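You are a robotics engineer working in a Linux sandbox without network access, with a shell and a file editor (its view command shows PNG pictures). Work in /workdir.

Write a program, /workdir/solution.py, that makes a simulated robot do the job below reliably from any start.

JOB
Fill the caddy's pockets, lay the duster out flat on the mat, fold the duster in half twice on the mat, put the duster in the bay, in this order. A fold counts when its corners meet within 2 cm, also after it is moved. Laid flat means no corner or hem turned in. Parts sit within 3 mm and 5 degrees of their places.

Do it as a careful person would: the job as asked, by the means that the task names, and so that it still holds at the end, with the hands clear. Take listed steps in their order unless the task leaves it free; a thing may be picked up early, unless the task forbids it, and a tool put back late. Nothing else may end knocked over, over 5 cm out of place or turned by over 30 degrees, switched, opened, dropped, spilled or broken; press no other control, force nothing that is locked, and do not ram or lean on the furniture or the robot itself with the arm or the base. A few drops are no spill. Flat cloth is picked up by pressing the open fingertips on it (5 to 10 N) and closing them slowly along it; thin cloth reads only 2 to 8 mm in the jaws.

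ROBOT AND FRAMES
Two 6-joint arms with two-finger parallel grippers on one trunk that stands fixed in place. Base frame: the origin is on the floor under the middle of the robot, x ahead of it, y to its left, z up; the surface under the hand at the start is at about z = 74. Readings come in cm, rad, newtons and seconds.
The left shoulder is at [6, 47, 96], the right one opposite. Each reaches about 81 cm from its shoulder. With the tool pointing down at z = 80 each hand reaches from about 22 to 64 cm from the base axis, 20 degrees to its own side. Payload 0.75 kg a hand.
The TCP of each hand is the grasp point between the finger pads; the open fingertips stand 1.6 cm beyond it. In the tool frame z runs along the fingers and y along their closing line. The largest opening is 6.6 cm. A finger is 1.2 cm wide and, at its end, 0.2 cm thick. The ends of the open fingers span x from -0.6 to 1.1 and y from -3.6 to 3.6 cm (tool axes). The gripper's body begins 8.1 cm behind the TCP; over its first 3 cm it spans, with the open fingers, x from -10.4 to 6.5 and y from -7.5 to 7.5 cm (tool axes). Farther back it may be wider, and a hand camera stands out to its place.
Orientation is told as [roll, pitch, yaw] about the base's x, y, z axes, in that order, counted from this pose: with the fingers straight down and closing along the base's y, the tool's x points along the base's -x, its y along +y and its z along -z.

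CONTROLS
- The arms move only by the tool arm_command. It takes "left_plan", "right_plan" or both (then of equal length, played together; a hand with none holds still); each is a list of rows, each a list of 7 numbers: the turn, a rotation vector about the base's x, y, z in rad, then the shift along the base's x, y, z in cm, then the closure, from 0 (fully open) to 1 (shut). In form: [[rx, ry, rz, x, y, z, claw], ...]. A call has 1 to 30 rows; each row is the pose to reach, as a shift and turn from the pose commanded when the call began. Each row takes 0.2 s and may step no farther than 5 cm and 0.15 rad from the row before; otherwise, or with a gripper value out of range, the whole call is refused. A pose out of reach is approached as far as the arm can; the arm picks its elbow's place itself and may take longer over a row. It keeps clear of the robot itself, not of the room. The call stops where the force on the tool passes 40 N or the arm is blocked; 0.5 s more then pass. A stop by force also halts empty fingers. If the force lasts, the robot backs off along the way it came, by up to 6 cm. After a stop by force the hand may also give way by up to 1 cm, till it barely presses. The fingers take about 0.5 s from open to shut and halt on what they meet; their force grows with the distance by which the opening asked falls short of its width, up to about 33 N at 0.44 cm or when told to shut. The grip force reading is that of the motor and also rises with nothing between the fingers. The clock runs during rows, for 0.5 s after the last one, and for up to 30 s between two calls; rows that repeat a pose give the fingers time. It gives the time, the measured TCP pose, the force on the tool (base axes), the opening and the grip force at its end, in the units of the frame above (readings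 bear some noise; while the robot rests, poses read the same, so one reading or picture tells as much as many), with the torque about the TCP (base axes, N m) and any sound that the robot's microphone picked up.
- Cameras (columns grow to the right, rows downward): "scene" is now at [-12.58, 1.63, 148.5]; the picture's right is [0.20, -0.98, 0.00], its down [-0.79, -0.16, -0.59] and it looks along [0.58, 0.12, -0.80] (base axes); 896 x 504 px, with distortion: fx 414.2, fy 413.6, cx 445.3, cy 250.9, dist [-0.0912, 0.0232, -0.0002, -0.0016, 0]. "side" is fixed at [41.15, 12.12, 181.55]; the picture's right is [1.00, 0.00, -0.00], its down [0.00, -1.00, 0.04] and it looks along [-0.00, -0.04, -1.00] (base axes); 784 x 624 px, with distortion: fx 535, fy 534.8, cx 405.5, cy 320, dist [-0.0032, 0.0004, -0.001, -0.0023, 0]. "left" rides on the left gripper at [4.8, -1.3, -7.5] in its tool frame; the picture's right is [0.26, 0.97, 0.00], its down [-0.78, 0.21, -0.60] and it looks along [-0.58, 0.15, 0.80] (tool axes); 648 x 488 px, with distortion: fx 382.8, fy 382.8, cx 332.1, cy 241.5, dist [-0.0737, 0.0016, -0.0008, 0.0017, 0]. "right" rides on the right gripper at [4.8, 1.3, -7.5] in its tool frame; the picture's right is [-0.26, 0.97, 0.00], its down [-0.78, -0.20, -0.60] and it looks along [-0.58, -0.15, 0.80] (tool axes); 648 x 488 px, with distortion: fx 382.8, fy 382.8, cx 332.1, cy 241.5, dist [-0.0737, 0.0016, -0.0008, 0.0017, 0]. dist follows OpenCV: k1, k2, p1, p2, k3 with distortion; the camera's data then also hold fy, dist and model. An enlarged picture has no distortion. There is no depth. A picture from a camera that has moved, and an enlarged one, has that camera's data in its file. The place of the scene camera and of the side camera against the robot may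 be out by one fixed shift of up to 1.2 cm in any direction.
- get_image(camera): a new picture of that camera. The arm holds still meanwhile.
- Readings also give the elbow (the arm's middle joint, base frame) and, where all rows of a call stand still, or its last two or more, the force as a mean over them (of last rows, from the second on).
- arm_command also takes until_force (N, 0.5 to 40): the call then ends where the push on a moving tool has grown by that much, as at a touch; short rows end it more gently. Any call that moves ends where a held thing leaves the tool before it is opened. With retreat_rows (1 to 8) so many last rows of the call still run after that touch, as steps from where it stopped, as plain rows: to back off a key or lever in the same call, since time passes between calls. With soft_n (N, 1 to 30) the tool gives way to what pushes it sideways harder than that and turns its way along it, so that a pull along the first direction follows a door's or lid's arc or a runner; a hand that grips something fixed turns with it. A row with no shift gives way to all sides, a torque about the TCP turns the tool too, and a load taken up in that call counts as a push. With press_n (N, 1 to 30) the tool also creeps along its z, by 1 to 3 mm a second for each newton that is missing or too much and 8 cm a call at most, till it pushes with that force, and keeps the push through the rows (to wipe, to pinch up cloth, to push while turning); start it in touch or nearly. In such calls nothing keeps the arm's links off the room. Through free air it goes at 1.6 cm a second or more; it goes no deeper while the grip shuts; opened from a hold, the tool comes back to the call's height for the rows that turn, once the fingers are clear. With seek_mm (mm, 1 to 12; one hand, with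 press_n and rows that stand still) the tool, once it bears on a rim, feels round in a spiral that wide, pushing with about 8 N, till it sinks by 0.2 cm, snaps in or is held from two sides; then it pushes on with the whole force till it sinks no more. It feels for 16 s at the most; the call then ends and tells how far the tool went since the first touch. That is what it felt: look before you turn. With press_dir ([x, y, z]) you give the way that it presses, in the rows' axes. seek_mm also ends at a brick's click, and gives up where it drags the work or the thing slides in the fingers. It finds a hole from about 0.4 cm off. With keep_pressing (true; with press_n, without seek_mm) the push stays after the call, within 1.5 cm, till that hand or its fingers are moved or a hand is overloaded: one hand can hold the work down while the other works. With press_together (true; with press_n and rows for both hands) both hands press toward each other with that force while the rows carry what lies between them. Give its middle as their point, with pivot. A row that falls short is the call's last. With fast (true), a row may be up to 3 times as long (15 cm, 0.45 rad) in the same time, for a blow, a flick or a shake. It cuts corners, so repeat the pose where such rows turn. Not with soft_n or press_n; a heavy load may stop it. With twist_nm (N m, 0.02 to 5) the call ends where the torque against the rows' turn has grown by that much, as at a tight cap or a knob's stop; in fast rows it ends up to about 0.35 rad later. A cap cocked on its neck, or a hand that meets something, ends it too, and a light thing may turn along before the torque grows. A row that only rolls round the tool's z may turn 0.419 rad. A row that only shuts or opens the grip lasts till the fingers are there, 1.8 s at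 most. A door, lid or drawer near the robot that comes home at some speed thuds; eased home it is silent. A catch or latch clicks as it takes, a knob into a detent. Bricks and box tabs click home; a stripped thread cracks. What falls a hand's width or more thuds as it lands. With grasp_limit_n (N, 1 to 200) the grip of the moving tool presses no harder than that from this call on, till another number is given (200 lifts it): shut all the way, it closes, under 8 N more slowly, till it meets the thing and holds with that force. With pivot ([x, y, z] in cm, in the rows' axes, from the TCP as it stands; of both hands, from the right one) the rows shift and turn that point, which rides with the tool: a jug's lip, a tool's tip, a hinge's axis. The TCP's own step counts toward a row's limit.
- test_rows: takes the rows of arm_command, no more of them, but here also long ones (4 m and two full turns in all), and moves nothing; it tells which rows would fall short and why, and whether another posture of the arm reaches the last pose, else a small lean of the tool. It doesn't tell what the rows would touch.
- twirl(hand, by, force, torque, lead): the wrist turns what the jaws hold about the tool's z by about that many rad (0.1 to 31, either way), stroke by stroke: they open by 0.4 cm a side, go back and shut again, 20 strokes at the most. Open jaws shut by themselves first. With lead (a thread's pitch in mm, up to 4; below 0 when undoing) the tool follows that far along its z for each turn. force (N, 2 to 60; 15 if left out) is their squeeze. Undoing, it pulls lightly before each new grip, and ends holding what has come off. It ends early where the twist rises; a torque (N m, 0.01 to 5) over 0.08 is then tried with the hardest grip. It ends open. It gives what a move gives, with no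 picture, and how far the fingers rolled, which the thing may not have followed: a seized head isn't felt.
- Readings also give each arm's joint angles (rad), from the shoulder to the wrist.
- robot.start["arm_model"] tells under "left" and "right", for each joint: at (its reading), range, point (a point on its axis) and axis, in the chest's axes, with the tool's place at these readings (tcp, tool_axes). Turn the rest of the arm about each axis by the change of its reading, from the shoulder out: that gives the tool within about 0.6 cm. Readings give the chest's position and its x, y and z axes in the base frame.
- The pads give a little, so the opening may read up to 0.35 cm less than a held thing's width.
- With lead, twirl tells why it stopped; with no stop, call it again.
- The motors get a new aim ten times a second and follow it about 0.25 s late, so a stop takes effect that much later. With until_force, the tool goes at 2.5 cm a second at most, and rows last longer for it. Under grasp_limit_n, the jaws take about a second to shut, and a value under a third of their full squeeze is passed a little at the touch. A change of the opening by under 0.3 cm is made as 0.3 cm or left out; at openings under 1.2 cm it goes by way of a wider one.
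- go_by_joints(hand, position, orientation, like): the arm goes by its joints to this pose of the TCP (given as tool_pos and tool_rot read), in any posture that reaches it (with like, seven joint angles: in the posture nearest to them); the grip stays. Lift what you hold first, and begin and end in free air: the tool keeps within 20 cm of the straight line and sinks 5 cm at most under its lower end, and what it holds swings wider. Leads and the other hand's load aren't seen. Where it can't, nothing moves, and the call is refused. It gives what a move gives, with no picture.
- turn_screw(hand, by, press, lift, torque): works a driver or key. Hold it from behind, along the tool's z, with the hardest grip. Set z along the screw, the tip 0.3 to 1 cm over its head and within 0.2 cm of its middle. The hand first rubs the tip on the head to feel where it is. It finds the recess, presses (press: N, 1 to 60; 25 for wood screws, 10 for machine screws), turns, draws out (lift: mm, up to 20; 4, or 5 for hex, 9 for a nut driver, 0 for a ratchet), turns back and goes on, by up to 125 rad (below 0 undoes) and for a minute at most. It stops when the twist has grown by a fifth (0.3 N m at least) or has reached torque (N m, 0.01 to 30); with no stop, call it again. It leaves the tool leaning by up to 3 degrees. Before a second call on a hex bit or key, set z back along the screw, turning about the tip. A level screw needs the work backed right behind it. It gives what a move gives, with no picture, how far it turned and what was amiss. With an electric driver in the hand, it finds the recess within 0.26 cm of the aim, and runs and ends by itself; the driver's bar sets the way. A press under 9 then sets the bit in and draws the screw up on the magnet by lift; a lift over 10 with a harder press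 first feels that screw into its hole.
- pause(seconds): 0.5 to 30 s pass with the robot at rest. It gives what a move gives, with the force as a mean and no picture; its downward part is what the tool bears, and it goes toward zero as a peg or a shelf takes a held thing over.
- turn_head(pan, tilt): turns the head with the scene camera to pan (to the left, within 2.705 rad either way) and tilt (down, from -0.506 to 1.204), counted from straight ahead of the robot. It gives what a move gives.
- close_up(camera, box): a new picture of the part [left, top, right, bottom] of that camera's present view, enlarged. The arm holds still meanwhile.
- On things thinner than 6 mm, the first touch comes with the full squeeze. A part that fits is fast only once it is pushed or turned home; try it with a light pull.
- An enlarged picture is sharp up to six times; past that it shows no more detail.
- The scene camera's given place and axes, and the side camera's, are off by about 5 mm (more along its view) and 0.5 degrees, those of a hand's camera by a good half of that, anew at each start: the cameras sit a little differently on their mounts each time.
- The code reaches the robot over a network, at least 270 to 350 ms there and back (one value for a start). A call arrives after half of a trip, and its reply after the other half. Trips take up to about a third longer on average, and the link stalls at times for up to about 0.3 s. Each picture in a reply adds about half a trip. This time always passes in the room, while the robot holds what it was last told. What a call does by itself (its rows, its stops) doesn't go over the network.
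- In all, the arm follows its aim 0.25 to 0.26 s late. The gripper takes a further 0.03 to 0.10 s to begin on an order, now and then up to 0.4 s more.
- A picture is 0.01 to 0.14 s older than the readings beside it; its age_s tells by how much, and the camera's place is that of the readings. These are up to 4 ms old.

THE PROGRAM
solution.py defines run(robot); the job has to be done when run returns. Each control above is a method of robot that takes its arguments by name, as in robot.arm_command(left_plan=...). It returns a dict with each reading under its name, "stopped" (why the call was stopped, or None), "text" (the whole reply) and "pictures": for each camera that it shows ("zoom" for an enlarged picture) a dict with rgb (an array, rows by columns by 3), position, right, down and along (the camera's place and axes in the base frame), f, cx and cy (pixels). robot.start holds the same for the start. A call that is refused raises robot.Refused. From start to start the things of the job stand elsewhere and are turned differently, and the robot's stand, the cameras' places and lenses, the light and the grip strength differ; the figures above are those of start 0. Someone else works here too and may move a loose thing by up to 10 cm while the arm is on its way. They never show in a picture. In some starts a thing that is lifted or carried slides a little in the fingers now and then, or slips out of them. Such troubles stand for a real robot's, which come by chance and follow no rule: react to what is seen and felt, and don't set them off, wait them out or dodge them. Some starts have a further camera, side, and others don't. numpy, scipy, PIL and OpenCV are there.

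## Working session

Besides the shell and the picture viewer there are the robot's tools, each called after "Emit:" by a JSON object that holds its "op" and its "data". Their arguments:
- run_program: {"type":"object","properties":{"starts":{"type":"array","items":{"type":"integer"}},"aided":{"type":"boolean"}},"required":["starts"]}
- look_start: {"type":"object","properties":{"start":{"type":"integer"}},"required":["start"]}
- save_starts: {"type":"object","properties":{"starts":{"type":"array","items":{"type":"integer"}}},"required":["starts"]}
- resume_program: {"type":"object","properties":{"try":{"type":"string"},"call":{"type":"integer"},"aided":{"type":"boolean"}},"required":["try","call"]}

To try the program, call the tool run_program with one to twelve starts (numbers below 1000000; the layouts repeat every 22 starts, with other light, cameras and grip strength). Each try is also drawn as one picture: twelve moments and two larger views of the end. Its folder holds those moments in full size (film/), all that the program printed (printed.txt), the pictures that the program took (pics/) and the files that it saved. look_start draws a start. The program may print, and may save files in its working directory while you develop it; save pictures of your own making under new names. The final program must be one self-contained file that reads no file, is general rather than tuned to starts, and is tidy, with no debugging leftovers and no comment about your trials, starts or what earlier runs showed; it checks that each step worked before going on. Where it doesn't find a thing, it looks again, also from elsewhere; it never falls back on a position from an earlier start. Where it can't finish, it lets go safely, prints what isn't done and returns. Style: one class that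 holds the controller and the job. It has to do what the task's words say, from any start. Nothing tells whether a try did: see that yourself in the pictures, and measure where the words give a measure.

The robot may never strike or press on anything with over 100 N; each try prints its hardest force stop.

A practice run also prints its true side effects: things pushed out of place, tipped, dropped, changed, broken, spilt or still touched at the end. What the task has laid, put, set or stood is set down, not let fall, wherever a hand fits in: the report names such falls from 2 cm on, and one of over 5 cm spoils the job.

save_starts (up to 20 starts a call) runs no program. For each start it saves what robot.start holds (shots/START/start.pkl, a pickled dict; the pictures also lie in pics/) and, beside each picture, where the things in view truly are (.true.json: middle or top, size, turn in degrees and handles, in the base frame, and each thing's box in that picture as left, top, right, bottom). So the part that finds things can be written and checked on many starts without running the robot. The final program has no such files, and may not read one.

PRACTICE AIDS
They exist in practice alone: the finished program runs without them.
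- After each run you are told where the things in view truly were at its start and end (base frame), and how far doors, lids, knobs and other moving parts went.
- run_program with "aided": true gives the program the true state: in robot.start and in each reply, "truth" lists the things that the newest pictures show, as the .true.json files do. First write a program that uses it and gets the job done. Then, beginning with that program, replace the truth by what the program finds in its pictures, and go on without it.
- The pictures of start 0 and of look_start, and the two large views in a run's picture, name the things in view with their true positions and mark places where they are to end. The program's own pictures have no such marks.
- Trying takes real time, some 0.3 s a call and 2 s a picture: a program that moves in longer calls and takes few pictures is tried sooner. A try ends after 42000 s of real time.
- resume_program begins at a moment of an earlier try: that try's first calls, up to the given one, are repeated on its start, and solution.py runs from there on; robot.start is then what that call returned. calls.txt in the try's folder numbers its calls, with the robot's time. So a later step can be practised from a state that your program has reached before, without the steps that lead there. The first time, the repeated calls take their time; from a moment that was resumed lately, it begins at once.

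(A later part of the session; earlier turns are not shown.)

Emit:
{"op": "run_program", "data": {"starts": [0,1,5,6,8,9,10,12,13,14,16,19], "aided": true}}

```text
start 0: the program ran to its end; ended at 1565 s after 645 calls; force stops 0; side effects: sk cloth is still touched; picture: runs/098_start0/film.png
truly, at the start (base frame, cm): lens cleaner bottle middle [36.2, -11.3, 78.8], turned 108.0 degrees; pocket line tester middle [55.9, -7.0, 77.4], turned 114.0 degrees; pocket torch middle [64.8, -9.5, 77.8], turned 106.0 degrees; fuse case middle [49.5, -1.9, 75.8], turned -173.0 degrees; spare lock relay middle [32.9, -1.9, 75.9], turned -49.0 degrees; spare push switch middle [61.8, -1.7, 75.8], turned -48.0 degrees; small screw pot middle [48.3, -7.9, 76.0], turned -175.0 degrees; duster middle [52.2, 37.5, 75.8], its own corners [[54.3, 45.8, 74.1], [52.8, 37.3, 74.1], [42.3, 27.7, 74.1], [60.6, 35.2, 74.1]], 27% lying open; mat top [49.6, 19.0, 74.0], turned -90.0 degrees; bay top [55.6, -27.5, 74.4], turned -90.0 degrees; service caddy middle [48.8, -27.5, 75.2], turned -90.0 degrees
truly, at the end (base frame, cm): lens cleaner bottle middle [42.6, -20.8, 79.2], turned 107.0 degrees; pocket line tester middle [42.6, -27.5, 77.8], turned -89.0 degrees; pocket torch middle [42.6, -34.3, 78.2], turned 31.0 degrees; fuse case middle [36.0, -20.1, 76.2], turned -90.0 degrees; spare lock relay middle [36.0, -25.4, 76.3], turned -90.0 degrees; spare push switch middle [36.0, -29.8, 76.2], turned 11.0 degrees; small screw pot middle [36.0, -34.9, 76.4], turned 36.0 degrees; duster middle [36.8, 24.3, 75.5], its own corners [[35.7, 19.8, 77.4], [36.7, 20.2, 77.5], [33.6, 21.8, 76.2], [41.4, 23.7, 76.1]], 19% lying open; mat top [49.6, 19.0, 74.0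], turned -90.0 degrees; bay top [55.7, -27.5, 74.4], turned -90.0 degrees

start 1: the program ran to its end; ended at 1638 s after 702 calls; force stops 0; side effects: none; picture: runs/098_start1/film.png
truly, at the start (base frame, cm): lens cleaner bottle middle [65.9, -10.8, 78.8], turned -152.0 degrees; pocket line tester middle [49.2, -17.9, 77.4], turned 159.0 degrees; pocket torch middle [50.5, -6.4, 77.8], turned -133.0 degrees; fuse case middle [41.7, -13.3, 75.8], turned 16.0 degrees; spare lock relay middle [34.7, -16.5, 75.9], turned -102.0 degrees; spare push switch middle [56.0, -7.5, 75.8], turned 24.0 degrees; small screw pot middle [43.7, -5.9, 76.0], turned -73.0 degrees; duster middle [46.2, 41.7, 75.7], its own corners [[47.1, 49.8, 74.1], [47.5, 42.3, 74.1], [40.0, 30.0, 74.1], [52.2, 40.5, 75.5]], 24% lying open; mat top [49.6, 14.0, 74.0], turned -90.0 degrees; bay top [55.6, -32.5, 74.4], turned -90.0 degrees; service caddy middle [48.8, -32.5, 75.2], turned -90.0 degrees
truly, at the end (base frame, cm): lens cleaner bottle middle [42.6, -25.8, 79.2], turned 133.0 degrees; pocket line tester middle [42.7, -32.5, 77.8], turned 90.0 degrees; pocket torch middle [42.7, -39.4, 78.2], turned 153.0 degrees; fuse case middle [36.1, -25.1, 76.2], turned 90.0 degrees; spare lock relay middle [36.0, -30.4, 76.3], turned -90.0 degrees; spare push switch middle [36.1, -35.0, 76.2], turned -6.0 degrees; small screw pot middle [36.0, -40.0, 76.4], turned 138.0 degrees; duster middle [49.9, -0.6, 74.3], its own corners [[36.5, -15.6, 74.3], [57.2, -12.9, 74.2], [53.9, 13.6, 74.3], [38.6, 12.8, 75.9]], 79% lying open; mat top [49.6, 14.0, 74.0], turned -90.0 degrees; bay top [55.7, -32.5, 74.4], turned -90.0 degrees; service caddy middle [48.8,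 -32.5, 75.2], turned -90.0 degrees

start 5: the program ran to its end; ended at 1556 s after 648 calls; force stops 0; side effects: sk cloth is still touched; picture: runs/098_start5/film.png
truly, at the start (base frame, cm): lens cleaner bottle middle [40.8, -6.6, 78.8], turned 50.0 degrees; pocket line tester middle [60.6, -12.1, 77.4], turned -82.0 degrees; pocket torch middle [66.1, -11.8, 77.8], turned 157.0 degrees; fuse case middle [33.2, -13.5, 75.8], turned 170.0 degrees; spare lock relay middle [58.1, -18.4, 75.9], turned 130.0 degrees; spare push switch middle [59.2, -5.6, 75.8], turned -170.0 degrees; small screw pot middle [47.3, -16.8, 76.1], turned -74.0 degrees; duster middle [53.5, 36.7, 76.1], its own corners [[56.6, 45.7, 74.1], [56.4, 36.4, 74.1], [46.2, 26.1, 74.1], [56.8, 31.8, 75.4]], 22% lying open; mat top [49.6, 14.0, 74.0], turned -90.0 degrees; bay top [55.6, -32.5, 74.4], turned -90.0 degrees
truly, at the end (base frame, cm): lens cleaner bottle middle [42.6, -25.8, 79.2], turned 50.0 degrees; pocket line tester middle [42.6, -32.6, 77.8], turned 90.0 degrees; pocket torch middle [42.6, -39.4, 78.2], turned 52.0 degrees; fuse case middle [36.0, -25.1, 76.2], turned 90.0 degrees; spare lock relay middle [36.0, -30.5, 76.3], turned -91.0 degrees; spare push switch middle [36.0, -34.9, 76.2], turned 155.0 degrees; small screw pot middle [36.0, -40.0, 76.4], turned -105.0 degrees; duster middle [40.9, 5.0, 74.7], its own corners [[37.9, 9.5, 74.1], [46.5, 13.3, 74.4], [47.4, 13.3, 74.7], [45.1, 9.7, 74.4]], 26% lying open; mat top [49.6, 14.0, 74.0], turned -90.0 degrees; bay top [55.6, -32.5, 74.4], turned -90.0 degrees; service caddy middle [48.8, -32.5, 75.2], turned -90.0 degrees

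start 6: the program ran to its end; ended at 1547 s after 660 calls; force stops 0; side effects: none; picture: runs/098_start6/film.png
truly, at the start (base frame, cm): lens cleaner bottle middle [55.9, -19.0, 78.8], turned -47.0 degrees; pocket line tester middle [63.9, -13.0, 77.4], turned 171.0 degrees; pocket torch middle [38.2, -18.5, 77.8], turned -133.0 degrees; fuse case middle [26.8, -19.7, 75.8], turned -63.0 degrees; spare lock relay middle [34.0, -12.8, 75.9], turned -172.0 degrees; spare push switch middle [54.7, -10.7, 75.8], turned -81.0 degrees; small screw pot middle [44.7, -15.7, 76.0], turned 146.0 degrees; duster middle [51.2, 34.7, 76.0], its own corners [[53.4, 42.4, 74.1], [51.2, 35.6, 74.1], [43.3, 24.2, 74.1], [58.2, 30.8, 74.1]], 24% lying open; mat top [44.6, 9.0, 74.0], turned -90.0 degrees; bay top [50.6, -37.5, 74.4], turned -90.0 degrees
truly, at the end (base frame, cm): lens cleaner bottle middle [37.6, -30.8, 79.2], turned -152.0 degrees; pocket line tester middle [37.6, -37.5, 77.8], turned -90.0 degrees; pocket torch middle [37.6, -44.4, 78.2], turned -133.0 degrees; fuse case middle [31.1, -30.2, 76.2], turned -90.0 degrees; spare lock relay middle [31.1, -35.5, 76.3], turned 90.0 degrees; spare push switch middle [31.0, -40.0, 76.2], turned 114.0 degrees; small screw pot middle [31.1, -45.0, 76.4], turned 41.0 degrees; duster middle [36.3, 5.2, 74.5], its own corners [[42.7, 13.2, 75.2], [40.0, 12.3, 74.9], [42.5, 11.8, 74.1], [42.5, 12.3, 74.1]], 27% lying open; mat top [44.6, 9.0, 74.0], turned -90.0 degrees; bay top [50.7, -37.5, 74.4], turned -90.0 degrees; service caddy middle [43.8, -37.5, 75.2], turned -90.0 degrees

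start 8: the program ran to its end; ended at 408 s after 192 calls; force stops 0; side effects: none; picture: runs/098_start8/film.png
truly, at the start (base frame, cm): lens cleaner bottle middle [50.0, -10.5, 78.8], turned 179.0 degrees; pocket line tester middle [63.9, -12.5, 77.4], turned -72.0 degrees; pocket torch middle [44.1, -19.7, 77.8], turned -94.0 degrees; fuse case middle [38.9, -22.4, 75.8], turned -79.0 degrees; spare lock relay middle [38.3, -14.9, 75.9], turned -90.0 degrees; spare push switch middle [57.1, -19.7, 75.8], turned -139.0 degrees; small screw pot middle [50.4, -20.1, 76.0], turned -29.0 degrees; duster middle [48.5, 27.8, 76.0], its own corners [[53.3, 33.2, 74.1], [48.1, 28.1, 74.1], [39.0, 18.5, 74.1], [52.0, 21.5, 74.3]], 21% lying open; mat top [44.6, 9.0, 74.0], turned -90.0 degrees; bay top [50.6, -37.5, 74.4], turned -90.0 degrees; service caddy middle [43.8, -37.5, 75.2], turned -90.0 degrees
truly, at the end (base frame, cm): lens cleaner bottle middle [37.1, -30.6, 79.2], turned 57.0 degrees; pocket line tester middle [37.2, -37.4, 77.8], turned 91.0 degrees; pocket torch middle [37.4, -44.2, 78.2], turned -93.0 degrees; fuse case middle [30.5, -30.1, 76.7], turned 91.0 degrees; spare lock relay middle [30.6, -35.4, 76.3], turned 91.0 degrees; spare push switch middle [30.7, -39.9, 76.2], turned 92.0 degrees; small screw pot middle [30.8, -44.9, 76.4], turned 62.0 degrees; duster middle [48.5, 27.8, 76.0], its own corners [[53.3, 33.2, 74.1], [48.1, 28.1, 74.1], [39.0, 18.5, 74.1], [52.0, 21.5, 74.3]], 21% lying open; mat top [44.6, 9.0, 74.0], turned -90.0 degrees; bay top [50.3, -37.1, 74.4], turned -89.0 degrees; service caddy middle [43.5, -37.2, 75.2], turned -89.0 degrees

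start 9: the program ran to its end; ended at 1606 s after 750 calls; force stops 0; side effects: sk cloth is still touched; picture: runs/098_start9/film.png
truly, at the start (base frame, cm): lens cleaner bottle middle [56.5, -36.7, 78.8], turned 165.0 degrees; pocket line tester middle [27.2, -33.4, 77.4], turned 69.0 degrees; pocket torch middle [35.5, -31.1, 77.8], turned 45.0 degrees; fuse case middle [42.3, -34.2, 75.8], turned 6.0 degrees; spare lock relay middle [41.6, -25.8, 75.9], turned 62.0 degrees; spare push switch middle [48.1, -28.5, 75.8], turned -164.0 degrees; small screw pot middle [50.2, -36.2, 76.0], turned -158.0 degrees; duster middle [39.4, 13.9, 75.5], its own corners [[44.1, 20.2, 74.1], [40.2, 14.9, 74.1], [29.0, 5.1, 74.1], [29.5, 14.5, 74.1]], 28% lying open; mat top [39.6, -6.0, 74.0], turned -90.0 degrees; bay top [45.6, -52.5, 74.4], turned -90.0 degrees; service caddy middle [38.8, -52.5, 75.2], turned -90.0 degrees; leaflet middle [74.3, -35.7, 87.3], turned -87.0 degrees
truly, at the end (base frame, cm): lens cleaner bottle middle [32.6, -45.8, 79.2], turned 165.0 degrees; pocket line tester middle [32.7, -52.6, 77.8], turned 90.0 degrees; pocket torch middle [32.7, -59.4, 78.2], turned 44.0 degrees; fuse case middle [26.0, -45.2, 76.2], turned -90.0 degrees; spare lock relay middle [26.1, -50.6, 76.3], turned -90.0 degrees; spare push switch middle [26.1, -55.0, 76.2], turned 46.0 degrees; small screw pot middle [26.0, -60.0, 76.4], turned 171.0 degrees; duster middle [39.6, 5.1, 75.0], its own corners [[39.9, 25.3, 74.5], [44.8, 1.0, 74.1], [31.9, -7.2, 74.5], [43.1, 5.9, 74.1]], 47% lying open; mat top [39.6, -6.0, 74.0], turned -90.0 degrees; bay top [45.7, -52.6, 74.4], turned -90.0 degrees; sealed screw tub middle [81.6, 16.0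, 77.2], turned -93.0 degrees; product box middle [80.6, 32.0, 77.0], turned -86.0 degrees

start 10: the program ran to its end; ended at 1501 s after 629 calls; force stops 0; side effects: sk cloth is still touched; picture: runs/098_start10/film.png
truly, at the start (base frame, cm): lens cleaner bottle middle [61.5, -38.7, 78.8], turned 29.0 degrees; pocket line tester middle [45.7, -34.6, 77.4], turned -109.0 degrees; pocket torch middle [37.1, -32.2, 77.8], turned -14.0 degrees; fuse case middle [31.1, -37.2, 75.8], turned 63.0 degrees; spare lock relay middle [45.7, -40.9, 75.9], turned -56.0 degrees; spare push switch middle [55.4, -42.5, 75.8], turned -163.0 degrees; small screw pot middle [39.2, -42.2, 76.0], turned -98.0 degrees; duster middle [38.5, 9.7, 75.9], its own corners [[43.8, 17.6, 74.1], [40.8, 9.6, 74.1], [26.8, 6.2, 74.1], [40.3, 2.4, 75.1]], 24% lying open; mat top [44.6, -11.0, 74.0], turned -90.0 degrees; bay top [50.6, -57.5, 74.4], turned -90.0 degrees; service caddy middle [43.8, -57.5, 75.2], turned -90.0 degrees
truly, at the end (base frame, cm): lens cleaner bottle middle [37.5, -50.7, 79.2], turned -92.0 degrees; pocket line tester middle [37.6, -57.5, 77.8], turned -91.0 degrees; pocket torch middle [37.5, -64.3, 78.2], turned -14.0 degrees; fuse case middle [31.0, -50.1, 76.2], turned -90.0 degrees; spare lock relay middle [31.0, -55.5, 76.3], turned 90.0 degrees; spare push switch middle [30.9, -59.9, 76.2], turned 76.0 degrees; small screw pot middle [30.9, -64.9, 76.4], turned -38.0 degrees; duster middle [54.9, 1.8, 94.5], its own corners [[51.7, -11.3, 101.4], [54.9, 11.4, 102.6], [52.6, 16.6, 82.8], [57.1, -10.6, 81.1]], 20% lying open; mat top [44.6, -11.0, 74.0], turned -90.0 degrees; bay top [50.6, -57.5, 74.4], turned -90.0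 degrees; leaflet middle [76.2, -32.4, 87.3], turned -88.0 degrees; sealed screw tub middle [86.6, 11.0, 77.2], turned -93.0 degrees

start 12: the program ran to its end; ended at 1524 s after 667 calls; force stops 0; side effects: none; picture: runs/098_start12/film.png
truly, at the start (base frame, cm): lens cleaner bottle middle [30.0, -17.7, 78.8], turned 174.0 degrees; pocket line tester middle [49.3, -16.9, 77.4], turned 47.0 degrees; pocket torch middle [58.8, -18.7, 77.8], turned -39.0 degrees; fuse case middle [30.2, -11.8, 75.8], turned -26.0 degrees; spare lock relay middle [38.2, -14.1, 75.9], turned 53.0 degrees; spare push switch middle [33.9, -23.2, 75.8], turned -62.0 degrees; small screw pot middle [42.3, -21.2, 76.0], turned -55.0 degrees; duster middle [49.3, 30.1, 75.7], its own corners [[49.4, 39.1, 74.1], [49.1, 31.1, 74.1], [46.9, 16.3, 74.1], [53.1, 29.9, 78.3]], 23% lying open; mat top [44.6, 9.0, 74.0], turned -90.0 degrees; bay top [50.6, -37.5, 74.4], turned -90.0 degrees; service caddy middle [43.8, -37.5, 75.2], turned -90.0 degrees
truly, at the end (base frame, cm): lens cleaner bottle middle [37.6, -30.8, 79.2], turned 174.0 degrees; pocket line tester middle [37.7, -37.5, 77.8], turned -90.0 degrees; pocket torch middle [37.7, -44.3, 78.2], turned -102.0 degrees; fuse case middle [31.0, -30.1, 76.2], turned -90.0 degrees; spare lock relay middle [31.1, -35.4, 76.3], turned 90.0 degrees; spare push switch middle [31.1, -39.9, 76.2], turned -107.0 degrees; small screw pot middle [31.1, -44.9, 76.4], turned -160.0 degrees; duster middle [46.1, 4.8, 74.9], its own corners [[39.2, 10.0, 74.1], [52.6, -9.2, 74.3], [51.3, 13.6, 74.1], [47.2, 11.6, 74.4]], 40% lying open; mat top [44.6, 9.0, 74.0], turned -90.0 degrees; bay top [50.7, -37.5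, 74.4], turned -90.0 degrees; service caddy middle [43.8, -37.5, 75.2], turned -90.0 degrees

start 13: the program ran to its end; ended at 1655 s after 761 calls; force stops 0; side effects: sk cloth is still touched; picture: runs/098_start13/film.png
truly, at the start (base frame, cm): lens cleaner bottle middle [37.5, -38.2, 78.8], turned -21.0 degrees; pocket line tester middle [43.2, -41.3, 77.4], turned -94.0 degrees; pocket torch middle [62.9, -43.1, 77.8], turned -32.0 degrees; fuse case middle [31.1, -31.7, 75.8], turned 34.0 degrees; spare lock relay middle [45.8, -33.5, 75.9], turned 110.0 degrees; spare push switch middle [60.8, -34.4, 75.8], turned -40.0 degrees; small screw pot middle [27.8, -39.3, 76.0], turned -7.0 degrees; duster middle [50.4, 15.9, 75.9], its own corners [[53.9, 23.5, 74.1], [53.9, 15.9, 74.1], [42.9, 4.3, 74.1], [55.6, 15.5, 74.6]], 24% lying open; mat top [44.6, -11.0, 74.0], turned -90.0 degrees; bay top [50.6, -57.5, 74.4], turned -90.0 degrees; service caddy middle [43.8, -57.5, 75.2], turned -90.0 degrees
truly, at the end (base frame, cm): lens cleaner bottle middle [37.6, -50.8, 79.2], turned -21.0 degrees; pocket line tester middle [37.7, -57.6, 77.8], turned -91.0 degrees; pocket torch middle [37.6, -64.4, 78.2], turned -137.0 degrees; fuse case middle [31.1, -50.1, 76.2], turned -90.0 degrees; spare lock relay middle [31.0, -55.4, 76.3], turned -90.0 degrees; spare push switch middle [31.1, -60.0, 76.2], turned 50.0 degrees; small screw pot middle [31.0, -65.0, 76.4], turned -82.0 degrees; duster middle [43.7, -6.7, 74.6], its own corners [[53.3, 11.0, 74.1], [33.9, 3.6, 74.1], [34.9, -24.0, 75.1], [59.7, -16.7, 74.1]], 82% lying open; mat top [44.6, -11.0, 74.0], turned -90.0 degrees; bay top [50.7, -57.5, 74.4], turned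 -90.0 degrees; service caddy middle [43.8, -57.5, 75.2], turned -90.0 degrees

start 14: the program ran to its end; ended at 1585 s after 686 calls; force stops 0; side effects: sk cloth is still touched; picture: runs/098_start14/film.png
truly, at the start (base frame, cm): lens cleaner bottle middle [22.9, -17.9, 78.8], turned 139.0 degrees; pocket line tester middle [35.0, -18.8, 77.4], turned 17.0 degrees; pocket torch middle [52.2, -17.6, 77.8], turned 60.0 degrees; fuse case middle [26.5, -24.2, 75.8], turned 11.0 degrees; spare lock relay middle [56.8, -26.5, 75.9], turned 84.0 degrees; spare push switch middle [44.8, -15.5, 75.8], turned -152.0 degrees; small screw pot middle [35.6, -26.9, 76.1], turned -70.0 degrees; duster middle [43.9, 25.0, 75.7], its own corners [[46.9, 32.7, 74.1], [45.3, 23.6, 74.1], [36.9, 13.8, 74.1], [46.8, 16.6, 75.0]], 20% lying open; mat top [39.6, 4.0, 74.0], turned -90.0 degrees; bay top [45.6, -42.5, 74.4], turned -90.0 degrees; service caddy middle [38.8, -42.5, 75.2], turned -90.0 degrees; leaflet middle [71.9, -21.0, 87.3], turned -97.0 degrees
truly, at the end (base frame, cm): lens cleaner bottle middle [32.7, -35.8, 79.2], turned 139.0 degrees; pocket line tester middle [32.7, -42.5, 77.8], turned -90.0 degrees; pocket torch middle [32.7, -49.4, 78.2], turned -75.0 degrees; fuse case middle [26.0, -35.2, 76.2], turned 90.0 degrees; spare lock relay middle [26.1, -40.4, 76.3], turned -90.0 degrees; spare push switch middle [26.1, -44.9, 76.2], turned 148.0 degrees; small screw pot middle [26.0, -50.0, 76.4], turned 140.0 degrees; duster middle [43.0, 2.9, 74.4], its own corners [[28.6, 13.9, 74.1], [55.4, 17.6, 75.3], [57.2, -8.1, 74.1], [33.8, -11.6, 75.8]], 87% lying open; mat top [39.6, 4.0, 74.0], turned -90.0 degrees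; bay top [45.7, -42.5, 74.4], turned -90.0 degrees; service caddy middle [38.8, -42.5, 75.2], turned -90.0 degrees; leaflet middle [71.9, -21.0, 87.3], turned -97.0 degrees

start 16: the program ran to its end; ended at 1649 s after 756 calls; force stops 0; side effects: sk cloth is still touched; picture: runs/098_start16/film.png
truly, at the start (base frame, cm): lens cleaner bottle middle [29.9, -28.0, 78.8], turned -121.0 degrees; pocket line tester middle [24.9, -36.0, 77.4], turned 55.0 degrees; pocket torch middle [54.7, -33.1, 77.8], turned -50.0 degrees; fuse case middle [22.1, -28.8, 75.8], turned 62.0 degrees; spare lock relay middle [42.2, -36.0, 75.9], turned -58.0 degrees; spare push switch middle [48.0, -27.8, 75.8], turned 69.0 degrees; small screw pot middle [41.6, -26.9, 76.1], turned -113.0 degrees; duster middle [43.1, 17.9, 75.9], its own corners [[47.3, 25.4, 74.1], [42.8, 18.2, 74.1], [32.7, 9.8, 74.1], [48.9, 13.4, 74.1]], 24% lying open; mat top [39.6, -6.0, 74.0], turned -90.0 degrees; bay top [45.6, -52.5, 74.4], turned -90.0 degrees; service caddy middle [38.8, -52.5, 75.2], turned -90.0 degrees
truly, at the end (base frame, cm): lens cleaner bottle middle [32.6, -45.8, 79.2], turned -120.0 degrees; pocket line tester middle [32.6, -52.5, 77.8], turned 90.0 degrees; pocket torch middle [32.6, -59.3, 78.2], turned -50.0 degrees; fuse case middle [26.0, -45.2, 76.2], turned 90.0 degrees; spare lock relay middle [26.1, -50.4, 76.3], turned 90.0 degrees; spare push switch middle [26.0, -54.9, 76.2], turned -81.0 degrees; small screw pot middle [26.0, -59.9, 76.4], turned 69.0 degrees; duster middle [20.8, -0.7, 96.1], its own corners [[21.3, -10.7, 100.8], [28.3, 1.8, 81.4], [22.0, 10.7, 103.9], [19.5, -12.3, 104.0]], 21% lying open; mat top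 [39.6, -6.0, 74.0], turned -90.0 degrees; bay top [45.7, -52.5, 74.4], turned -90.0 degrees

start 19: the program ran to its end; ended at 1541 s after 630 calls; force stops 0; side effects: sk cloth is still touched; picture: runs/098_start19/film.png
truly, at the start (base frame, cm): lens cleaner bottle middle [48.2, -26.8, 78.8], turned -78.0 degrees; pocket line tester middle [58.1, -34.8, 77.4], turned -50.0 degrees; pocket torch middle [25.1, -37.3, 77.8], turned -61.0 degrees; fuse case middle [26.7, -26.5, 75.8], turned -90.0 degrees; spare lock relay middle [32.0, -32.7, 75.9], turned -41.0 degrees; spare push switch middle [25.8, -32.1, 75.8], turned -52.0 degrees; small screw pot middle [40.0, -33.8, 76.0], turned -48.0 degrees; duster middle [42.5, 11.9, 75.8], its own corners [[41.7, 21.5, 74.1], [45.6, 11.9, 74.1], [39.5, -1.9, 74.1], [49.7, 12.2, 74.1]], 27% lying open; mat top [39.6, -6.0, 74.0], turned -90.0 degrees; bay top [45.6, -52.5, 74.4], turned -90.0 degrees; service caddy middle [38.8, -52.5, 75.2], turned -90.0 degrees; leaflet middle [73.1, -24.1, 87.3], turned -88.0 degrees
truly, at the end (base frame, cm): lens cleaner bottle middle [32.6, -45.9, 79.2], turned -78.0 degrees; pocket line tester middle [32.7, -52.7, 77.8], turned -90.0 degrees; pocket torch middle [32.6, -59.5, 78.2], turned 16.0 degrees; fuse case middle [25.9, -45.3, 76.2], turned 90.0 degrees; spare lock relay middle [26.0, -50.6, 76.3], turned -91.0 degrees; spare push switch middle [26.0, -55.0, 76.2], turned -157.0 degrees; small screw pot middle [26.0, -60.1, 76.4], turned 148.0 degrees; duster middle [37.5, 0.2, 75.2], its own corners [[49.9, 13.6, 75.3], [40.7, -0.2, 74.1], [31.6, -14.3, 74.8], [36.8, 1.7, 74.1]], 30% lying open; mat top [39.6, -6.0, 74.0], turned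 -90.0 degrees; bay top [45.7, -52.6, 74.4], turned -90.0 degrees; sealed screw tub middle [81.6, 16.0, 77.2], turned -93.0 degrees; product box middle [80.6, 32.0, 77.0], turned -86.0 degrees; leaflet middle [73.1, -24.1, 87.3], turned -88.0 degrees
```

```bash
cd /workdir; for s in 0 1 5 6 9 10 12 13 14 16 19; do echo "== $s $(grep -E 'PASS|FOLD1' runs/098_start$s/log.txt | awk '{print ($2=="PASS")?$3:"|F|"}' | tr '\n' ' ')"; grep -E "ER1 (fold1|nogrip)|strip|FOLD2|GRIP|ER4 (fold2|drawn2|scoop|bay|noscoop)|est|SCOOP|RESULT|Traceback|Error" runs/098_start$s/log.txt | cut -c1-150; done
```

```text
== 0 trail rough rough rough rough draw |F| shake rough rough hem tug |F| rough draw |F| rough rough rough trail rough rough rough rough rough rough trail 
[55|p15|t122|r311] MOVE line tester right aside cost 0.8 lean -15 w 4.2 [56.79 -7.93] [36.9   1.12]
[109|p30|t246|r638] MOVE line tester right seat cost 0.2 lean 0 w 2.6 [36.77  1.18] [ 43.12 -28.24]
[262|p50|t595|r2373] ER1 fold1    [  0.0   0.2 -0.7] [ -0.8  -0.4 -0.8] top 1.8
[262|p50|t595|r2373]   strip 0.9 (True, True)
[262|p50|t595|r2373] FOLD2 left [43.58 15.78] -0
[273|p50|t623|r2514]   GRIP True 0.34
[285|p54|t644|r2684] ER4 fold2    max 8.8 top 2.4 [  5.8   3.7  0.0] [  6.8   3.9  0.0] [  8.3   2.8  0.3] | z 0.1
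[285|p54|t644|r2684]   packet est inf False
[383|p61|t878|r3814] ER1 fold1    [  0.9   2.4 -2.2] [  1.9   1.7 -1.1] top 2.3
[383|p61|t878|r3814]   strip 2.6 (False, False)
[425|p65|t974|r4142] ER1 fold1    [ -2.4   2.2 -0.5] [  0.0   1.5 -0.5] top 3.0
[425|p65|t974|r4142]   strip 3.3 (False, True)
== 1 trail rough rough rough trail rough tug bend hem hem turn hem hem turn hem |F| shake rough rough bend draw draw draw hem |F| shake rough rough turn 
[94|p25|t207|r532] MOVE line tester right seat cost 0.0 lean 0 w 2.6 [ 48.84 -18.33] [ 42.33 -32.97]
[407|p54|t950|r4304] ER1 fold1    [  0.3   0.3 -0.3] [ -0.6  -0.2 -0.1] top 1.5
[407|p54|t950|r4304]   strip 0.6 (True, True)
[407|p54|t950|r4304] FOLD2 left [40.89 11.08] -1
[420|p54|t980|r4440]   GRIP True 0.29
[432|p58|t1001|r4597] ER4 fold2    max 4.6 top 2.2 [ -2.2   2.6  0.0] [ -0.2  -0.9  0.7] [ -0.4  -1.5  1.1] | z 0.1
[432|p58|t1001|r4597]   packet est 7.3 True
[438|p59|t1018|r4647] ER4 drawn2   max 4.7 top 2.2 [ -2.2   2.7  0.0] [ -0.3  -0.8  0.8] [ -0.5  -1.5  1.1] | z 0.1
[438|p59|t1018|r4647]   packet est 7.3 True
[571|p76|t1341|r6151] ER1 fold1    [  0.1   0.2 -0.8] [ -2.3  -0.1  0.4] top 2.6
[571|p76|t1341|r6151]   strip 2.3 (True, True)
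[571|p76|t1341|r6151] FOLD2 left [40.84 10.2 ] 0
[582|p76|t1369|r6300]   GRIP True 0.34
[595|p80|t1392|r6445] ER4 fold2    max 2.1 top 2.1 [ -1.4   0.6 -0.2] [  0.4   0.6  0.3] [  0.2   0.2  1.1] | z 0.4
[595|p80|t1392|r6445]   packet est 2.1 True
[601|p81|t1408|r6544] ER4 drawn2   max 2.0 top 2.4 [ -1.3   0.7 -0.3] [  0.4   0.6  0.3] [ -0.0   0.2  1.1] | z 0.5
[601|p81|t1408|r6544]   packet est 3.6 True
[618|p89|t1440|r6694] SCOOP 5.0 True
[619|p90|t1440|r6698] ER4 scoop    max 1.7 top 3.8 [ -1.3   0.8 -0.2] [  0.3   0.7  0.3] [ -0.6  -0.5  0.7] | z 0.4 r tip [  8.7  10.3 -0.5] r0.03 o0.
[630|p91|t1464|r6832] ER4 bay      max 5.9 top 4.1 [ -1.5   0.5 -0.3] [ -0.1   0.6  0.2] [ -4.9  -2.8  0.7] | z 0.9
[630|p91|t1464|r6832]   bay est 2.5 [14.93 14.73 14.42 15.09] [0.18 0.17 0.34 0.13] [0.86 0.3 ] -0 over -0.8
[631|p92|t1464|r6834] RESULT True mat 2.0 bay 5.9
== 5 trail rough rough rough rough draw |F| rough rough rough trail rough hem hem rough trail rough rough rough rough turn hem bend draw |F| 
[88|p25|t189|r495] MOVE line tester right seat cost 1.3 lean -22 w 4.2 [ 61.26 -11.96] [ 43.1  -32.33]
[232|p45|t526|r2261] ER1 fold1    [ -0.1  -0.4 -0.2] [ -0.3  -0.7 -0.4] top 1.0
[232|p45|t526|r2261]   strip 0.8 (True, True)
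[232|p45|t526|r2261] FOLD2 left [40.92 11.75] 4
[246|p45|t561|r2435]   GRIP False 6.57
[247|p46|t561|r2437] ER1 nogrip   [  0.1  -0.0 -0.2] [ -0.5  -0.8 -0.4] top 4.5
[588|p65|t1412|r7149] ER1 fold1    [ -0.8  -0.2 -0.2] [ -0.2   0.2 -0.1] top 1.7
[588|p65|t1412|r7149]   strip 0.8 (True, True)
[588|p65|t1412|r7149] FOLD2 left [41.05 10.7 ] -1
[602|p65|t1449|r7297]   GRIP False 6.38
[603|p66|t1449|r7300] ER1 nogrip   [ -0.7   1.0  0.2] [ -1.1  -1.6 -0.3] top 3.8
[603|p66|t1449|r7300] FOLD2 left [38.97 10.62] -1
[614|p66|t1481|r7460]   GRIP True 0.31
[626|p70|t1503|r7672] ER4 fold2    max 10.4 top 3.4 [  8.0   5.5  0.4] [  8.8   5.5  0.7] [  9.4   3.6  0.6] | z 0.1
[626|p70|t1503|r7672]   packet est 3.9 True
[632|p71|t1520|r7772] ER4 drawn2   max 10.5 top 3.1 [  8.2   5.2  0.4] [  9.0   5.3  0.7] [  9.5   3.4  0.6] | z 0.1
[632|p71|t1520|r7772]   packet est 4.2 True
== 6 trail rough rough rough turn hem hem |F| rough rough rough tug draw |F| shake rough rough turn hem bend turn hem |F| 
[111|p30|t229|r603] MOVE line tester right seat cost 1.4 lean -30 w 2.6 [ 64.35 -13.39] [ 38.12 -37.97]
[286|p46|t654|r3090] ER1 fold1    [ -0.2   1.6 -0.1] [  2.3   0.9 -0.2] top 2.8
[286|p46|t654|r3090]   strip 2.5 (False, True)
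[380|p53|t875|r4116] ER1 fold1    [ -0.6   1.4  0.0] [  0.6   0.4 -0.1] top 1.7
[380|p53|t875|r4116]   strip 1.5 (True, True)
[380|p53|t875|r4116] FOLD2 left [39.91  6.28] -2
[394|p53|t938|r4458]   GRIP True 0.34
[406|p57|t961|r4584] ER4 fold2    max 2.8 top 2.9 [ -0.2   0.6  0.0] [  1.2   2.5  0.2] [  2.0   1.6  0.2] | z 0.1
[406|p57|t961|r4584]   packet est 3.4 True
[412|p58|t978|r4630] ER4 drawn2   max 2.8 top 2.5 [ -0.1   0.6  0.0] [  1.5   2.4  0.2] [  2.3   1.2  0.2] | z 0.1
[412|p58|t978|r4630]   packet est 3.6 True
[430|p66|t1021|r4769] SCOOP 5.0 True
[431|p67|t1021|r4772] ER4 scoop    max 3.7 top 3.7 [ -0.0   0.2  0.0] [  1.3   2.5  0.4] [  3.7   0.0  0.0] | z 0.1 r tip [  0.0  11.1 -1.1] r0.04 o0.
[442|p68|t1045|r4853] ER4 bay      max 4.3 top 3.9 [  2.2   1.2  0.0] [  2.2   1.2  0.9] [  3.9  -1.7  0.0] | z 0.5
[442|p68|t1045|r4853]   bay est 3.1 [13.93 14.31 15.01 15.54] [0.64 0.63 1.12 0.86] [-0.97  0.28] 7 over -0.9
[447|p71|t1056|r4872] RESULT True mat 2.8 bay 4.3
[621|p83|t1450|r7338] ER1 fold1    [  2.1   1.8  0.3] [ -0.0   0.2 -0.9] top 2.3
[621|p83|t1450|r7338]   strip 2.8 (True, True)
[621|p83|t1450|r7338] FOLD2 left [38.76  7.41] 1
[634|p83|t1494|r7648]   GRIP True 0.31
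[646|p87|t1516|r7816] ER4 fold2    max 2.8 top 3.2 [ -0.0   0.6  0.0] [  0.3   1.4  1.1] [ -2.4   0.7  0.8] | z 0.1
[646|p87|t1516|r7816]   packet est 4.8 True
[652|p88|t1533|r7870] ER4 drawn2   max 2.9 top 2.4 [ -0.0   0.5  0.0] [  0.2   1.4  1.1] [ -2.5   0.5  0.8] | z 0.1
[652|p88|t1533|r7870]   packet est 3.8 True
== 9 trail rough rough draw |F| rough tug draw |F| shake rough rough tug hem |F| rough turn rough draw draw |F| shake rough rough rough rough tug draw |F| shake 
[98|p26|t185|r512] MOVE line tester right seat cost 0.0 lean 0 w 2.6 [ 27.08 -33.38] [ 32.41 -52.53]
[206|p42|t424|r1773] ER1 fold1    [ -0.0  -0.8 -0.5] [ -3.8  -0.7  0.0] top 3.2
[206|p42|t424|r1773]   strip 3.9 (False, True)
[257|p47|t534|r2249] ER1 fold1    [ -0.5   0.7 -0.1] [  0.9  -0.4 -0.1] top 1.4
[257|p47|t534|r2249]   strip 1.0 (True, True)
[257|p47|t534|r2249] FOLD2 right [37.67 -4.09] -6
[268|p47|t561|r2376]   GRIP True 0.29
[280|p51|t581|r2494] ER4 fold2    max 2.8 top 3.0 [ -1.6   1.1  0.0] [  0.3   2.8  0.0] [ -0.8   1.2  1.0] | z 0.1
[280|p51|t581|r2494]   packet est 5.0 True
[298|p59|t618|r2685] SCOOP 5.0 True
[299|p60|t618|r2690] ER4 scoop    max 2.8 top 4.7 [ -1.6   1.2  0.0] [  0.5   2.8  0.0] [ -0.5   1.2  1.0] | z 0.1 r tip [  5.8   9.0 -1.5] r0.03 o0.4
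[309|p61|t638|r2809] ER4 bay      max 2.8 top 3.3 [  1.0   1.9  0.0] [  1.2   1.7  0.0] [  1.4  -0.8  0.6] | z 0.5
[309|p61|t638|r2809]   bay est 4.3 [14.92 14.45 14.59 16.94] [0.64 0.52 1.21 1.41] [-0.76  1.  ] 2 over -1.0
[314|p64|t648|r2829] RESULT True mat 2.8 bay 2.8
[408|p73|t857|r3852] ER1 fold1    [  0.2  -2.2  0.0] [ -2.5  -1.4  0.3] top 2.1
[408|p73|t857|r3852]   strip 2.9 (False, True)
[512|p80|t1074|r4775] ER1 fold1    [  1.8   0.5 -2.1] [  0.5   0.1 -0.1] top 2.2
[512|p80|t1074|r4775]   strip 1.9 (True, True)
[512|p80|t1074|r4775] FOLD2 right [38.52 -4.82] -3
[526|p80|t1131|r5055]   GRIP True 0.32
[538|p84|t1150|r5223] ER4 fold2    max 3.3 top 3.0 [ -0.5   1.3  0.0] [ -0.7   1.4  0.1] [ -2.2   0.4  2.4] | z 0.1
[538|p84|t1150|r5223]   packet est 2.8 True
[555|p92|t1180|r5352] SCOOP 5.0 True
[556|p93|t1180|r5357] ER4 scoop    max 3.6 top 4.3 [ -0.5   1.2  0.0] [ -0.7   1.3  0.1] [ -2.5  -0.7  2.3] | z 0.1 r tip [  4.0  12.4 -1.7] r0.03 o0.
[566|p94|t1200|r5469] ER4 bay      max 4.9 top 3.7 [ -0.2   1.1  0.3] [ -1.3   1.3  0.4] [ -4.3  -0.5  2.4] | z 0.5
[566|p94|t1200|r5469]   bay est 2.7 [16.57 16.07 12.12 15.49] [0.35 3.08 0.32 0.16] [0.63 1.47] 4 over -0.6
[571|p97|t1210|r5488] RESULT True mat 3.3 bay 4.9
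[699|p108|t1497|r7315] ER1 fold1    [  0.4  -0.5 -0.4] [ -1.3  -0.8  0.5] top 1.8
[699|p108|t1497|r7315]   strip 1.5 (False, True)
[699|p108|t1497|r7315] FOLD2 right [38.34 -4.  ] 8
[711|p108|t1530|r7536]   GRIP True 0.38
[723|p112|t1549|r7708] ER4 fold2    max 4.6 top 2.8 [ -2.0   2.2 -0.3] [  1.3  -1.0 -0.4] [  1.3  -0.8 -0.1] | z 0.9
[723|p112|t1549|r7708]   packet est 5.4 True
== 10 trail rough rough rough trail rough rough turn hem bend hem turn hem |F| rough draw |F| shake rough rough rough hem hem turn hem 
[94|p26|t195|r503] MOVE line tester right seat cost 0.0 lean 0 w 2.6 [ 44.68 -34.87] [ 36.45 -57.76]
[393|p52|t933|r4424] ER1 fold1    [ -4.5   1.6  0.6] [  0.9  -0.1 -1.6] top 2.1
[393|p52|t933|r4424]   strip 4.8 (False, True)
[436|p56|t1054|r4935] ER1 fold1    [ -0.1  -0.5 -0.1] [  1.0  -1.1 -1.5] top 1.6
[436|p56|t1054|r4935]   strip 1.5 (True, True)
[436|p56|t1054|r4935] FOLD2 right [38.17 -8.83] 8
[447|p56|t1086|r5125]   GRIP True 0.37
[459|p60|t1106|r5308] ER4 fold2    max 4.7 top 2.8 [  1.0   3.3  0.0] [  1.9  -0.2  1.1] [  2.7  -1.0  0.6] | z 0.1
[459|p60|t1106|r5308]   packet est inf True
== 12 trail rough rough rough rough turn hem bend hem draw draw draw turn hem |F| shake rough rough rough draw |F| shake rough rough 
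[81|p25|t162|r423] MOVE line tester right seat cost 0.0 lean 0 w 2.6 [ 51.06 -17.98] [ 39.48 -38.63]
[359|p53|t802|r3721] ER1 fold1    [  0.4  -0.3 -0.8] [ -0.1  -1.0 -0.8] top 2.0
[359|p53|t802|r3721]   strip 1.0 (True, True)
[359|p53|t802|r3721] FOLD2 left [40.21  5.74] 0
[370|p53|t830|r3875]   GRIP True 0.34
[382|p57|t851|r3968] ER4 fold2    max 3.2 top 2.7 [ -1.6   2.7  0.3] [ -1.0   3.0  0.6] [ -0.5   2.0  0.8] | z 0.1
[382|p57|t851|r3968]   packet est 3.7 True
[388|p58|t869|r4015] ER4 drawn2   max 3.1 top 2.7 [ -1.8   2.5  0.4] [ -1.1   2.8  0.7] [ -0.6   1.8  0.9] | z 0.1
[388|p58|t869|r4015]   packet est 4.2 True
[408|p66|t932|r4255] SCOOP 5.0 True
[409|p67|t932|r4258] ER4 scoop    max 3.2 top 4.0 [ -1.5   2.7  0.2] [ -0.9   3.0  0.5] [  0.8   0.6  0.6] | z 0.2 r tip [  5.6  10.3 -1.4] r0.03 o0.3
[420|p68|t956|r4356] ER4 bay      max 6.4 top 2.6 [ -0.9   2.6  0.3] [ -0.2   2.5  0.5] [  2.6  -2.5  1.9] | z 0.6
[420|p68|t956|r4356]   bay est inf [19.4  15.5  15.2  17.48] [4.08 1.1  0.85 1.02] [0.51 0.35] 0 over 1.5
[425|p71|t964|r4370] RESULT False mat 3.1 bay 6.4
[532|p80|t1196|r5733] ER1 fold1    [  0.4   0.0 -0.2] [ -0.5  -0.8  0.1] top 1.0
[532|p80|t1196|r5733]   strip 0.9 (True, True)
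[532|p80|t1196|r5733] FOLD2 left [38.09  6.22] 5
[544|p80|t1232|r5893]   GRIP True 0.38
[556|p84|t1253|r6079] ER4 fold2    max 4.4 top 2.5 [  1.1   3.2  0.0] [  2.3   3.8  0.0] [  2.6   3.4  1.0] | z 0.1
[556|p84|t1253|r6079]   packet est 4.6 True
[562|p85|t1270|r6141] ER4 drawn2   max 4.3 top 1.9 [  1.2   3.1  0.0] [  2.3   3.5  0.0] [  2.6   3.2  1.2] | z 0.1
[562|p85|t1270|r6141]   packet est 3.7 True
== 13 trail rough rough draw |F| shake trail rough rough rough turn hem |F| shake rough rough rough rough rough trail rough rough rough turn 
[93|p26|t184|r478] MOVE line tester right seat cost 0.2 lean 0 w 4.2 [ 42.78 -41.69] [ 37.29 -57.91]
[204|p42|t431|r1802] ER1 fold1    [  0.9  -0.6 -1.6] [ -1.0  -1.2 -0.4] top 2.5
[204|p42|t431|r1802]   strip 1.6 (False, True)
[204|p42|t431|r1802] FOLD2 right [39.45 -9.94] 1
[218|p42|t470|r1987]   GRIP False 6.6
[219|p43|t470|r1989] ER1 nogrip   [ -0.7   1.6 -1.6] [ -0.5  -1.7 -0.4] top 3.4
[219|p43|t470|r1989] FOLD2 right [37.4  -9.77] 3
[232|p43|t522|r2255]   GRIP True 0.29
[244|p47|t541|r2403] ER4 fold2    max 2.3 top 4.1 [  0.7   0.5  0.0] [ -0.3   0.9  0.4] [  0.6  -0.8  1.6] | z 0.1
[244|p47|t541|r2403]   packet est 4.3 True
[265|p55|t579|r2524] SCOOP 5.0 False
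[266|p56|t579|r2527] ER4 scoop    max 2.9 top 4.1 [  0.7   0.5  0.0] [ -0.1   1.0  0.4] [  1.1  -1.3  1.7] | z 0.1
[267|p57|t579|r2528] ER4 noscoop  max 2.9 top 4.1 [  0.7   0.5  0.0] [ -0.1   1.0  0.4] [  1.1  -1.3  1.7] | z 0.1
[267|p57|t579|r2528]   packet est 4.5 True
[274|p58|t600|r2693] SCOOP 5.6 True
[275|p59|t600|r2697] ER4 scoop    max 3.0 top 6.1 [  0.8   0.4  0.0] [  0.2   0.8  0.3] [  1.6  -1.3  1.9] | z 0.1 r tip [  3.1  10.8 -1.6] r0.04 o0.2
[285|p60|t622|r2834] ER4 bay      max 4.1 top 4.9 [  1.0  -0.5  0.0] [  1.0  -0.4  0.6] [  2.0  -2.9  2.0] | z 0.5
[285|p60|t622|r2834]   bay est 4.7 [14.27 15.39 13.93 17.28] [1.87 0.24 1.91 1.05] [ 0.2  -1.11] 11 over -0.5
[290|p63|t632|r2855] RESULT True mat 2.3 bay 4.1
[429|p76|t957|r4470] ER1 fold1    [  2.0   0.8  0.0] [  2.4   0.9 -0.2] top 2.2
[429|p76|t957|r4470]   strip 2.6 (True, True)
[429|p76|t957|r4470] FOLD2 right [39.46 -8.98] -1
[440|p76|t984|r4565]   GRIP True 0.43
[452|p80|t1004|r4642] ER4 fold2    max 2.0 top 2.2 [ -0.2   0.8  0.9] [  0.1   1.3  1.2] [ -1.7   0.5  0.8] | z 0.1
[452|p80|t1004|r4642]   packet est 4.2 True
[469|p88|t1034|r4716] SCOOP 5.0 True
[470|p89|t1034|r4719] ER4 scoop    max 2.3 top 3.9 [ -0.1   0.8  0.8] [  0.2   1.3  1.1] [ -1.5  -0.1  0.6] | z 0.1 r tip [  7.1  11.1 -1.6] r0.04 o0.
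[480|p90|t1056|r4796] ER4 bay      max 2.5 top 2.5 [ -0.2   0.4  0.8] [ -0.1   0.8  1.1] [ -1.5  -1.2  0.6] | z 0.5
[480|p90|t1056|r4796]   bay est 3.7 [15.84 14.96 15.16 15.52] [0.25 0.36 0.44 0.57] [0.01 1.32] 2 over -0.8
[485|p93|t1066|r4811] RESULT True mat 2.0 bay 2.5
== 14 trail rough rough rough rough rough rough draw |F| rough rough rough rough turn rough turn rough turn hem bend draw |F| shake rough rough rough bend 
[90|p24|t193|r490] MOVE line tester right seat cost 0.0 lean 0 w 2.6 [ 36.71 -19.05] [ 34.31 -42.76]
[310|p44|t706|r3149] ER1 fold1    [  0.4   0.4 -0.2] [  2.2  -1.3 -0.2] top 3.0
[310|p44|t706|r3149]   strip 2.6 (False, True)
[553|p58|t1255|r5855] ER1 fold1    [  0.4  -0.4 -0.1] [ -1.0  -0.3 -0.5] top 2.1
[553|p58|t1255|r5855]   strip 1.0 (False, True)
[553|p58|t1255|r5855] FOLD2 right [38.97  0.71] -3
[567|p58|t1305|r6135]   GRIP True 0.28
[579|p62|t1326|r6295] ER4 fold2    max 5.0 top 3.3 [  1.3   1.7  0.0] [  1.1   4.0  2.8] [  3.3   2.0  1.2] | z 0.1
[579|p62|t1326|r6295]   packet est 3.6 True
== 16 trail rough rough rough turn hem hem turn hem |F| shake rough rough turn hem |F| shake rough draw |F| shake rough 
[117|p32|t242|r638] MOVE line tester right seat cost 0.0 lean 0 w 2.6 [ 25.98 -36.08] [ 33.91 -52.37]
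[360|p54|t758|r3286] ER1 fold1    [  0.7  -0.7  0.0] [  0.9  -0.4 -0.2] top 1.5
[360|p54|t758|r3286]   strip 1.0 (True, True)
[360|p54|t758|r3286] FOLD2 right [40.21 -3.16] -0
[373|p54|t799|r3521]   GRIP True 0.34
[386|p58|t820|r3638] ER4 fold2    max 2.1 top 2.7 [  1.3   0.8  0.1] [  1.0   0.9  0.2] [  2.1  -0.2  0.3] | z 0.1
[386|p58|t820|r3638]   packet est 3.6 True
[407|p66|t861|r3769] SCOOP 5.0 False
[408|p67|t861|r3770] ER4 scoop    max 4.4 top 2.7 [  1.3   0.7  0.1] [  1.1   0.9  0.2] [  3.8  -2.2  0.0] | z 0.1
[409|p68|t861|r3772] ER4 noscoop  max 4.4 top 2.7 [  1.3   0.7  0.1] [  1.1   0.9  0.2] [  3.8  -2.2  0.0] | z 0.1
[409|p68|t861|r3772]   packet est 5.3 True
[415|p69|t875|r3824] SCOOP 5.6 True
[416|p70|t875|r3827] ER4 scoop    max 4.5 top 4.0 [  1.4   0.6  0.2] [  1.3   0.8  0.3] [  3.7  -2.5  0.0] | z 0.1 r tip [  3.8  12.3 -1.5] r0.03 o1.0
[426|p71|t896|r3901] ER4 bay      max 5.4 top 3.4 [  1.3   0.6  0.7] [  1.2   0.6  1.4] [  4.0  -3.6 -0.3] | z 0.8
[426|p71|t896|r3901]   bay est 6.3 [13.98 16.01 14.66 16.52] [1.87 0.27 1.76 0.1 ] [0.27 2.08] -3 over 0.1
[438|p74|t922|r3958] ER4 bay      max 5.4 top 3.4 [  1.4   0.6  0.3] [  1.3   0.8  0.5] [  4.0  -3.6 -0.1] | z 0.6
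[438|p74|t922|r3958]   bay est 6.5 [13.96 15.67 14.51 16.83] [2.48 0.2  1.43 0.13] [ 0.35 -0.08] -3 over -1.1
[443|p77|t933|r3973] RESULT True mat 2.1 bay 5.4
[580|p86|t1236|r5532] ER1 fold1    [ -0.3  -0.6 -0.2] [  0.9  -1.0 -1.1] top 1.6
[580|p86|t1236|r5532]   strip 1.3 (True, True)
[580|p86|t1236|r5532] FOLD2 right [38.77 -4.01] 3
[591|p86|t1269|r5690]   GRIP True 0.29
[603|p90|t1289|r5795] ER4 fold2    max 3.4 top 2.5 [  2.0   2.6  0.0] [ -0.4   3.3  0.7] [  1.5   1.4  1.3] | z 0.1
[603|p90|t1289|r5795]   packet est 4.2 True
[674|p102|t1456|r6686] ER1 fold1    [ -0.1   0.3 -0.1] [  1.0  -0.6 -1.2] top 1.9
[674|p102|t1456|r6686]   strip 1.2 (True, True)
[674|p102|t1456|r6686] FOLD2 right [40.01 -4.24] -0
[688|p102|t1503|r7074]   GRIP True 0.4
[700|p106|t1523|r7192] ER4 fold2    max 4.3 top 2.5 [  2.0   2.8  0.0] [  2.3   3.5  0.5] [  3.6   2.3  0.4] | z 0.1
[700|p106|t1523|r7192]   packet est 3.8 True
== 19 trail rough rough rough tug draw |F| rough draw |F| shake rough rough tug turn hem tug |F| shake rough rough rough trail 
[91|p25|t186|r486] MOVE line tester right seat cost 0.0 lean 0 w 2.6 [ 58.86 -36.02] [ 33.48 -54.14]
[230|p43|t527|r2363] ER1 fold1    [  0.5   0.2 -0.2] [  0.3   0.3 -0.5] top 1.1
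[230|p43|t527|r2363]   strip 0.5 (True, True)
[230|p43|t527|r2363] FOLD2 right [39.86 -5.12] 0
[246|p43|t571|r2578]   GRIP False 6.44
[247|p44|t571|r2580] ER1 nogrip   [  0.4   0.9 -0.2] [  0.3   0.2 -0.5] top 4.1
[287|p48|t674|r3136] ER1 fold1    [ -1.0   1.0  0.0] [  0.7   0.7 -0.6] top 3.4
[287|p48|t674|r3136]   strip 1.4 (False, True)
[287|p48|t674|r3136] FOLD2 right [37.04 -6.19] -4
[301|p48|t710|r3284]   GRIP False 6.61
[302|p49|t710|r3285] ER1 nogrip   [ -0.7   1.2 -0.1] [  0.6   0.0 -0.7] top 4.0
[302|p49|t710|r3285] FOLD2 right [35.89 -6.35] -3
[313|p49|t745|r3451]   GRIP True 0.31
[325|p53|t765|r3576] ER4 fold2    max 4.0 top 2.2 [ -1.2   1.5  0.2] [ -3.7   1.5  0.1] [ -2.6   0.1  0.4] | z 0.1
[325|p53|t765|r3576]   packet est 4.0 True
[456|p69|t1072|r4827] ER1 fold1    [  0.1   0.2 -0.7] [ -0.2  -0.1 -0.1] top 1.3
[456|p69|t1072|r4827]   strip 0.2 (True, True)
[456|p69|t1072|r4827] FOLD2 right [39.76 -5.56] 0
[470|p69|t1140|r5299]   GRIP True 0.39
[482|p73|t1160|r5462] ER4 fold2    max 2.1 top 3.1 [  0.6   0.3  0.1] [ -1.0   0.5  0.8] [  0.2  -1.1  1.4] | z 0.1
[482|p73|t1160|r5462]   packet est 4.2 True
[500|p81|t1205|r5635] SCOOP 5.0 True
[501|p82|t1205|r5644] ER4 scoop    max 3.3 top 4.6 [  0.6   0.3  0.1] [ -1.0   0.5  0.8] [  0.6  -2.4  1.3] | z 0.1 r tip [  6.1  11.7 -1.9] r0.04 o0.
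[511|p83|t1227|r5812] ER4 bay      max 4.5 top 4.0 [  0.4   0.1  0.1] [ -1.1   0.2  0.8] [  1.2  -3.7  1.1] | z 0.5
[511|p83|t1227|r5812]   bay est 5.2 [15.91 14.21 15.03 17.27] [1.71 1.19 0.56 0.3 ] [1.38 0.5 ] -4 over 0.4
[523|p86|t1255|r5897] ER4 bay      max 4.5 top 4.0 [  0.4   0.0  0.1] [ -1.1   0.2  0.8] [  1.1  -3.7  1.1] | z 0.5
[523|p86|t1255|r5897]   bay est 5.2 [15.89 14.21 15.05 17.22] [1.64 1.25 0.54 0.31] [-0.51  0.16] -3 over -1.0
[528|p89|t1266|r5922] RESULT True mat 2.1 bay 4.5
```

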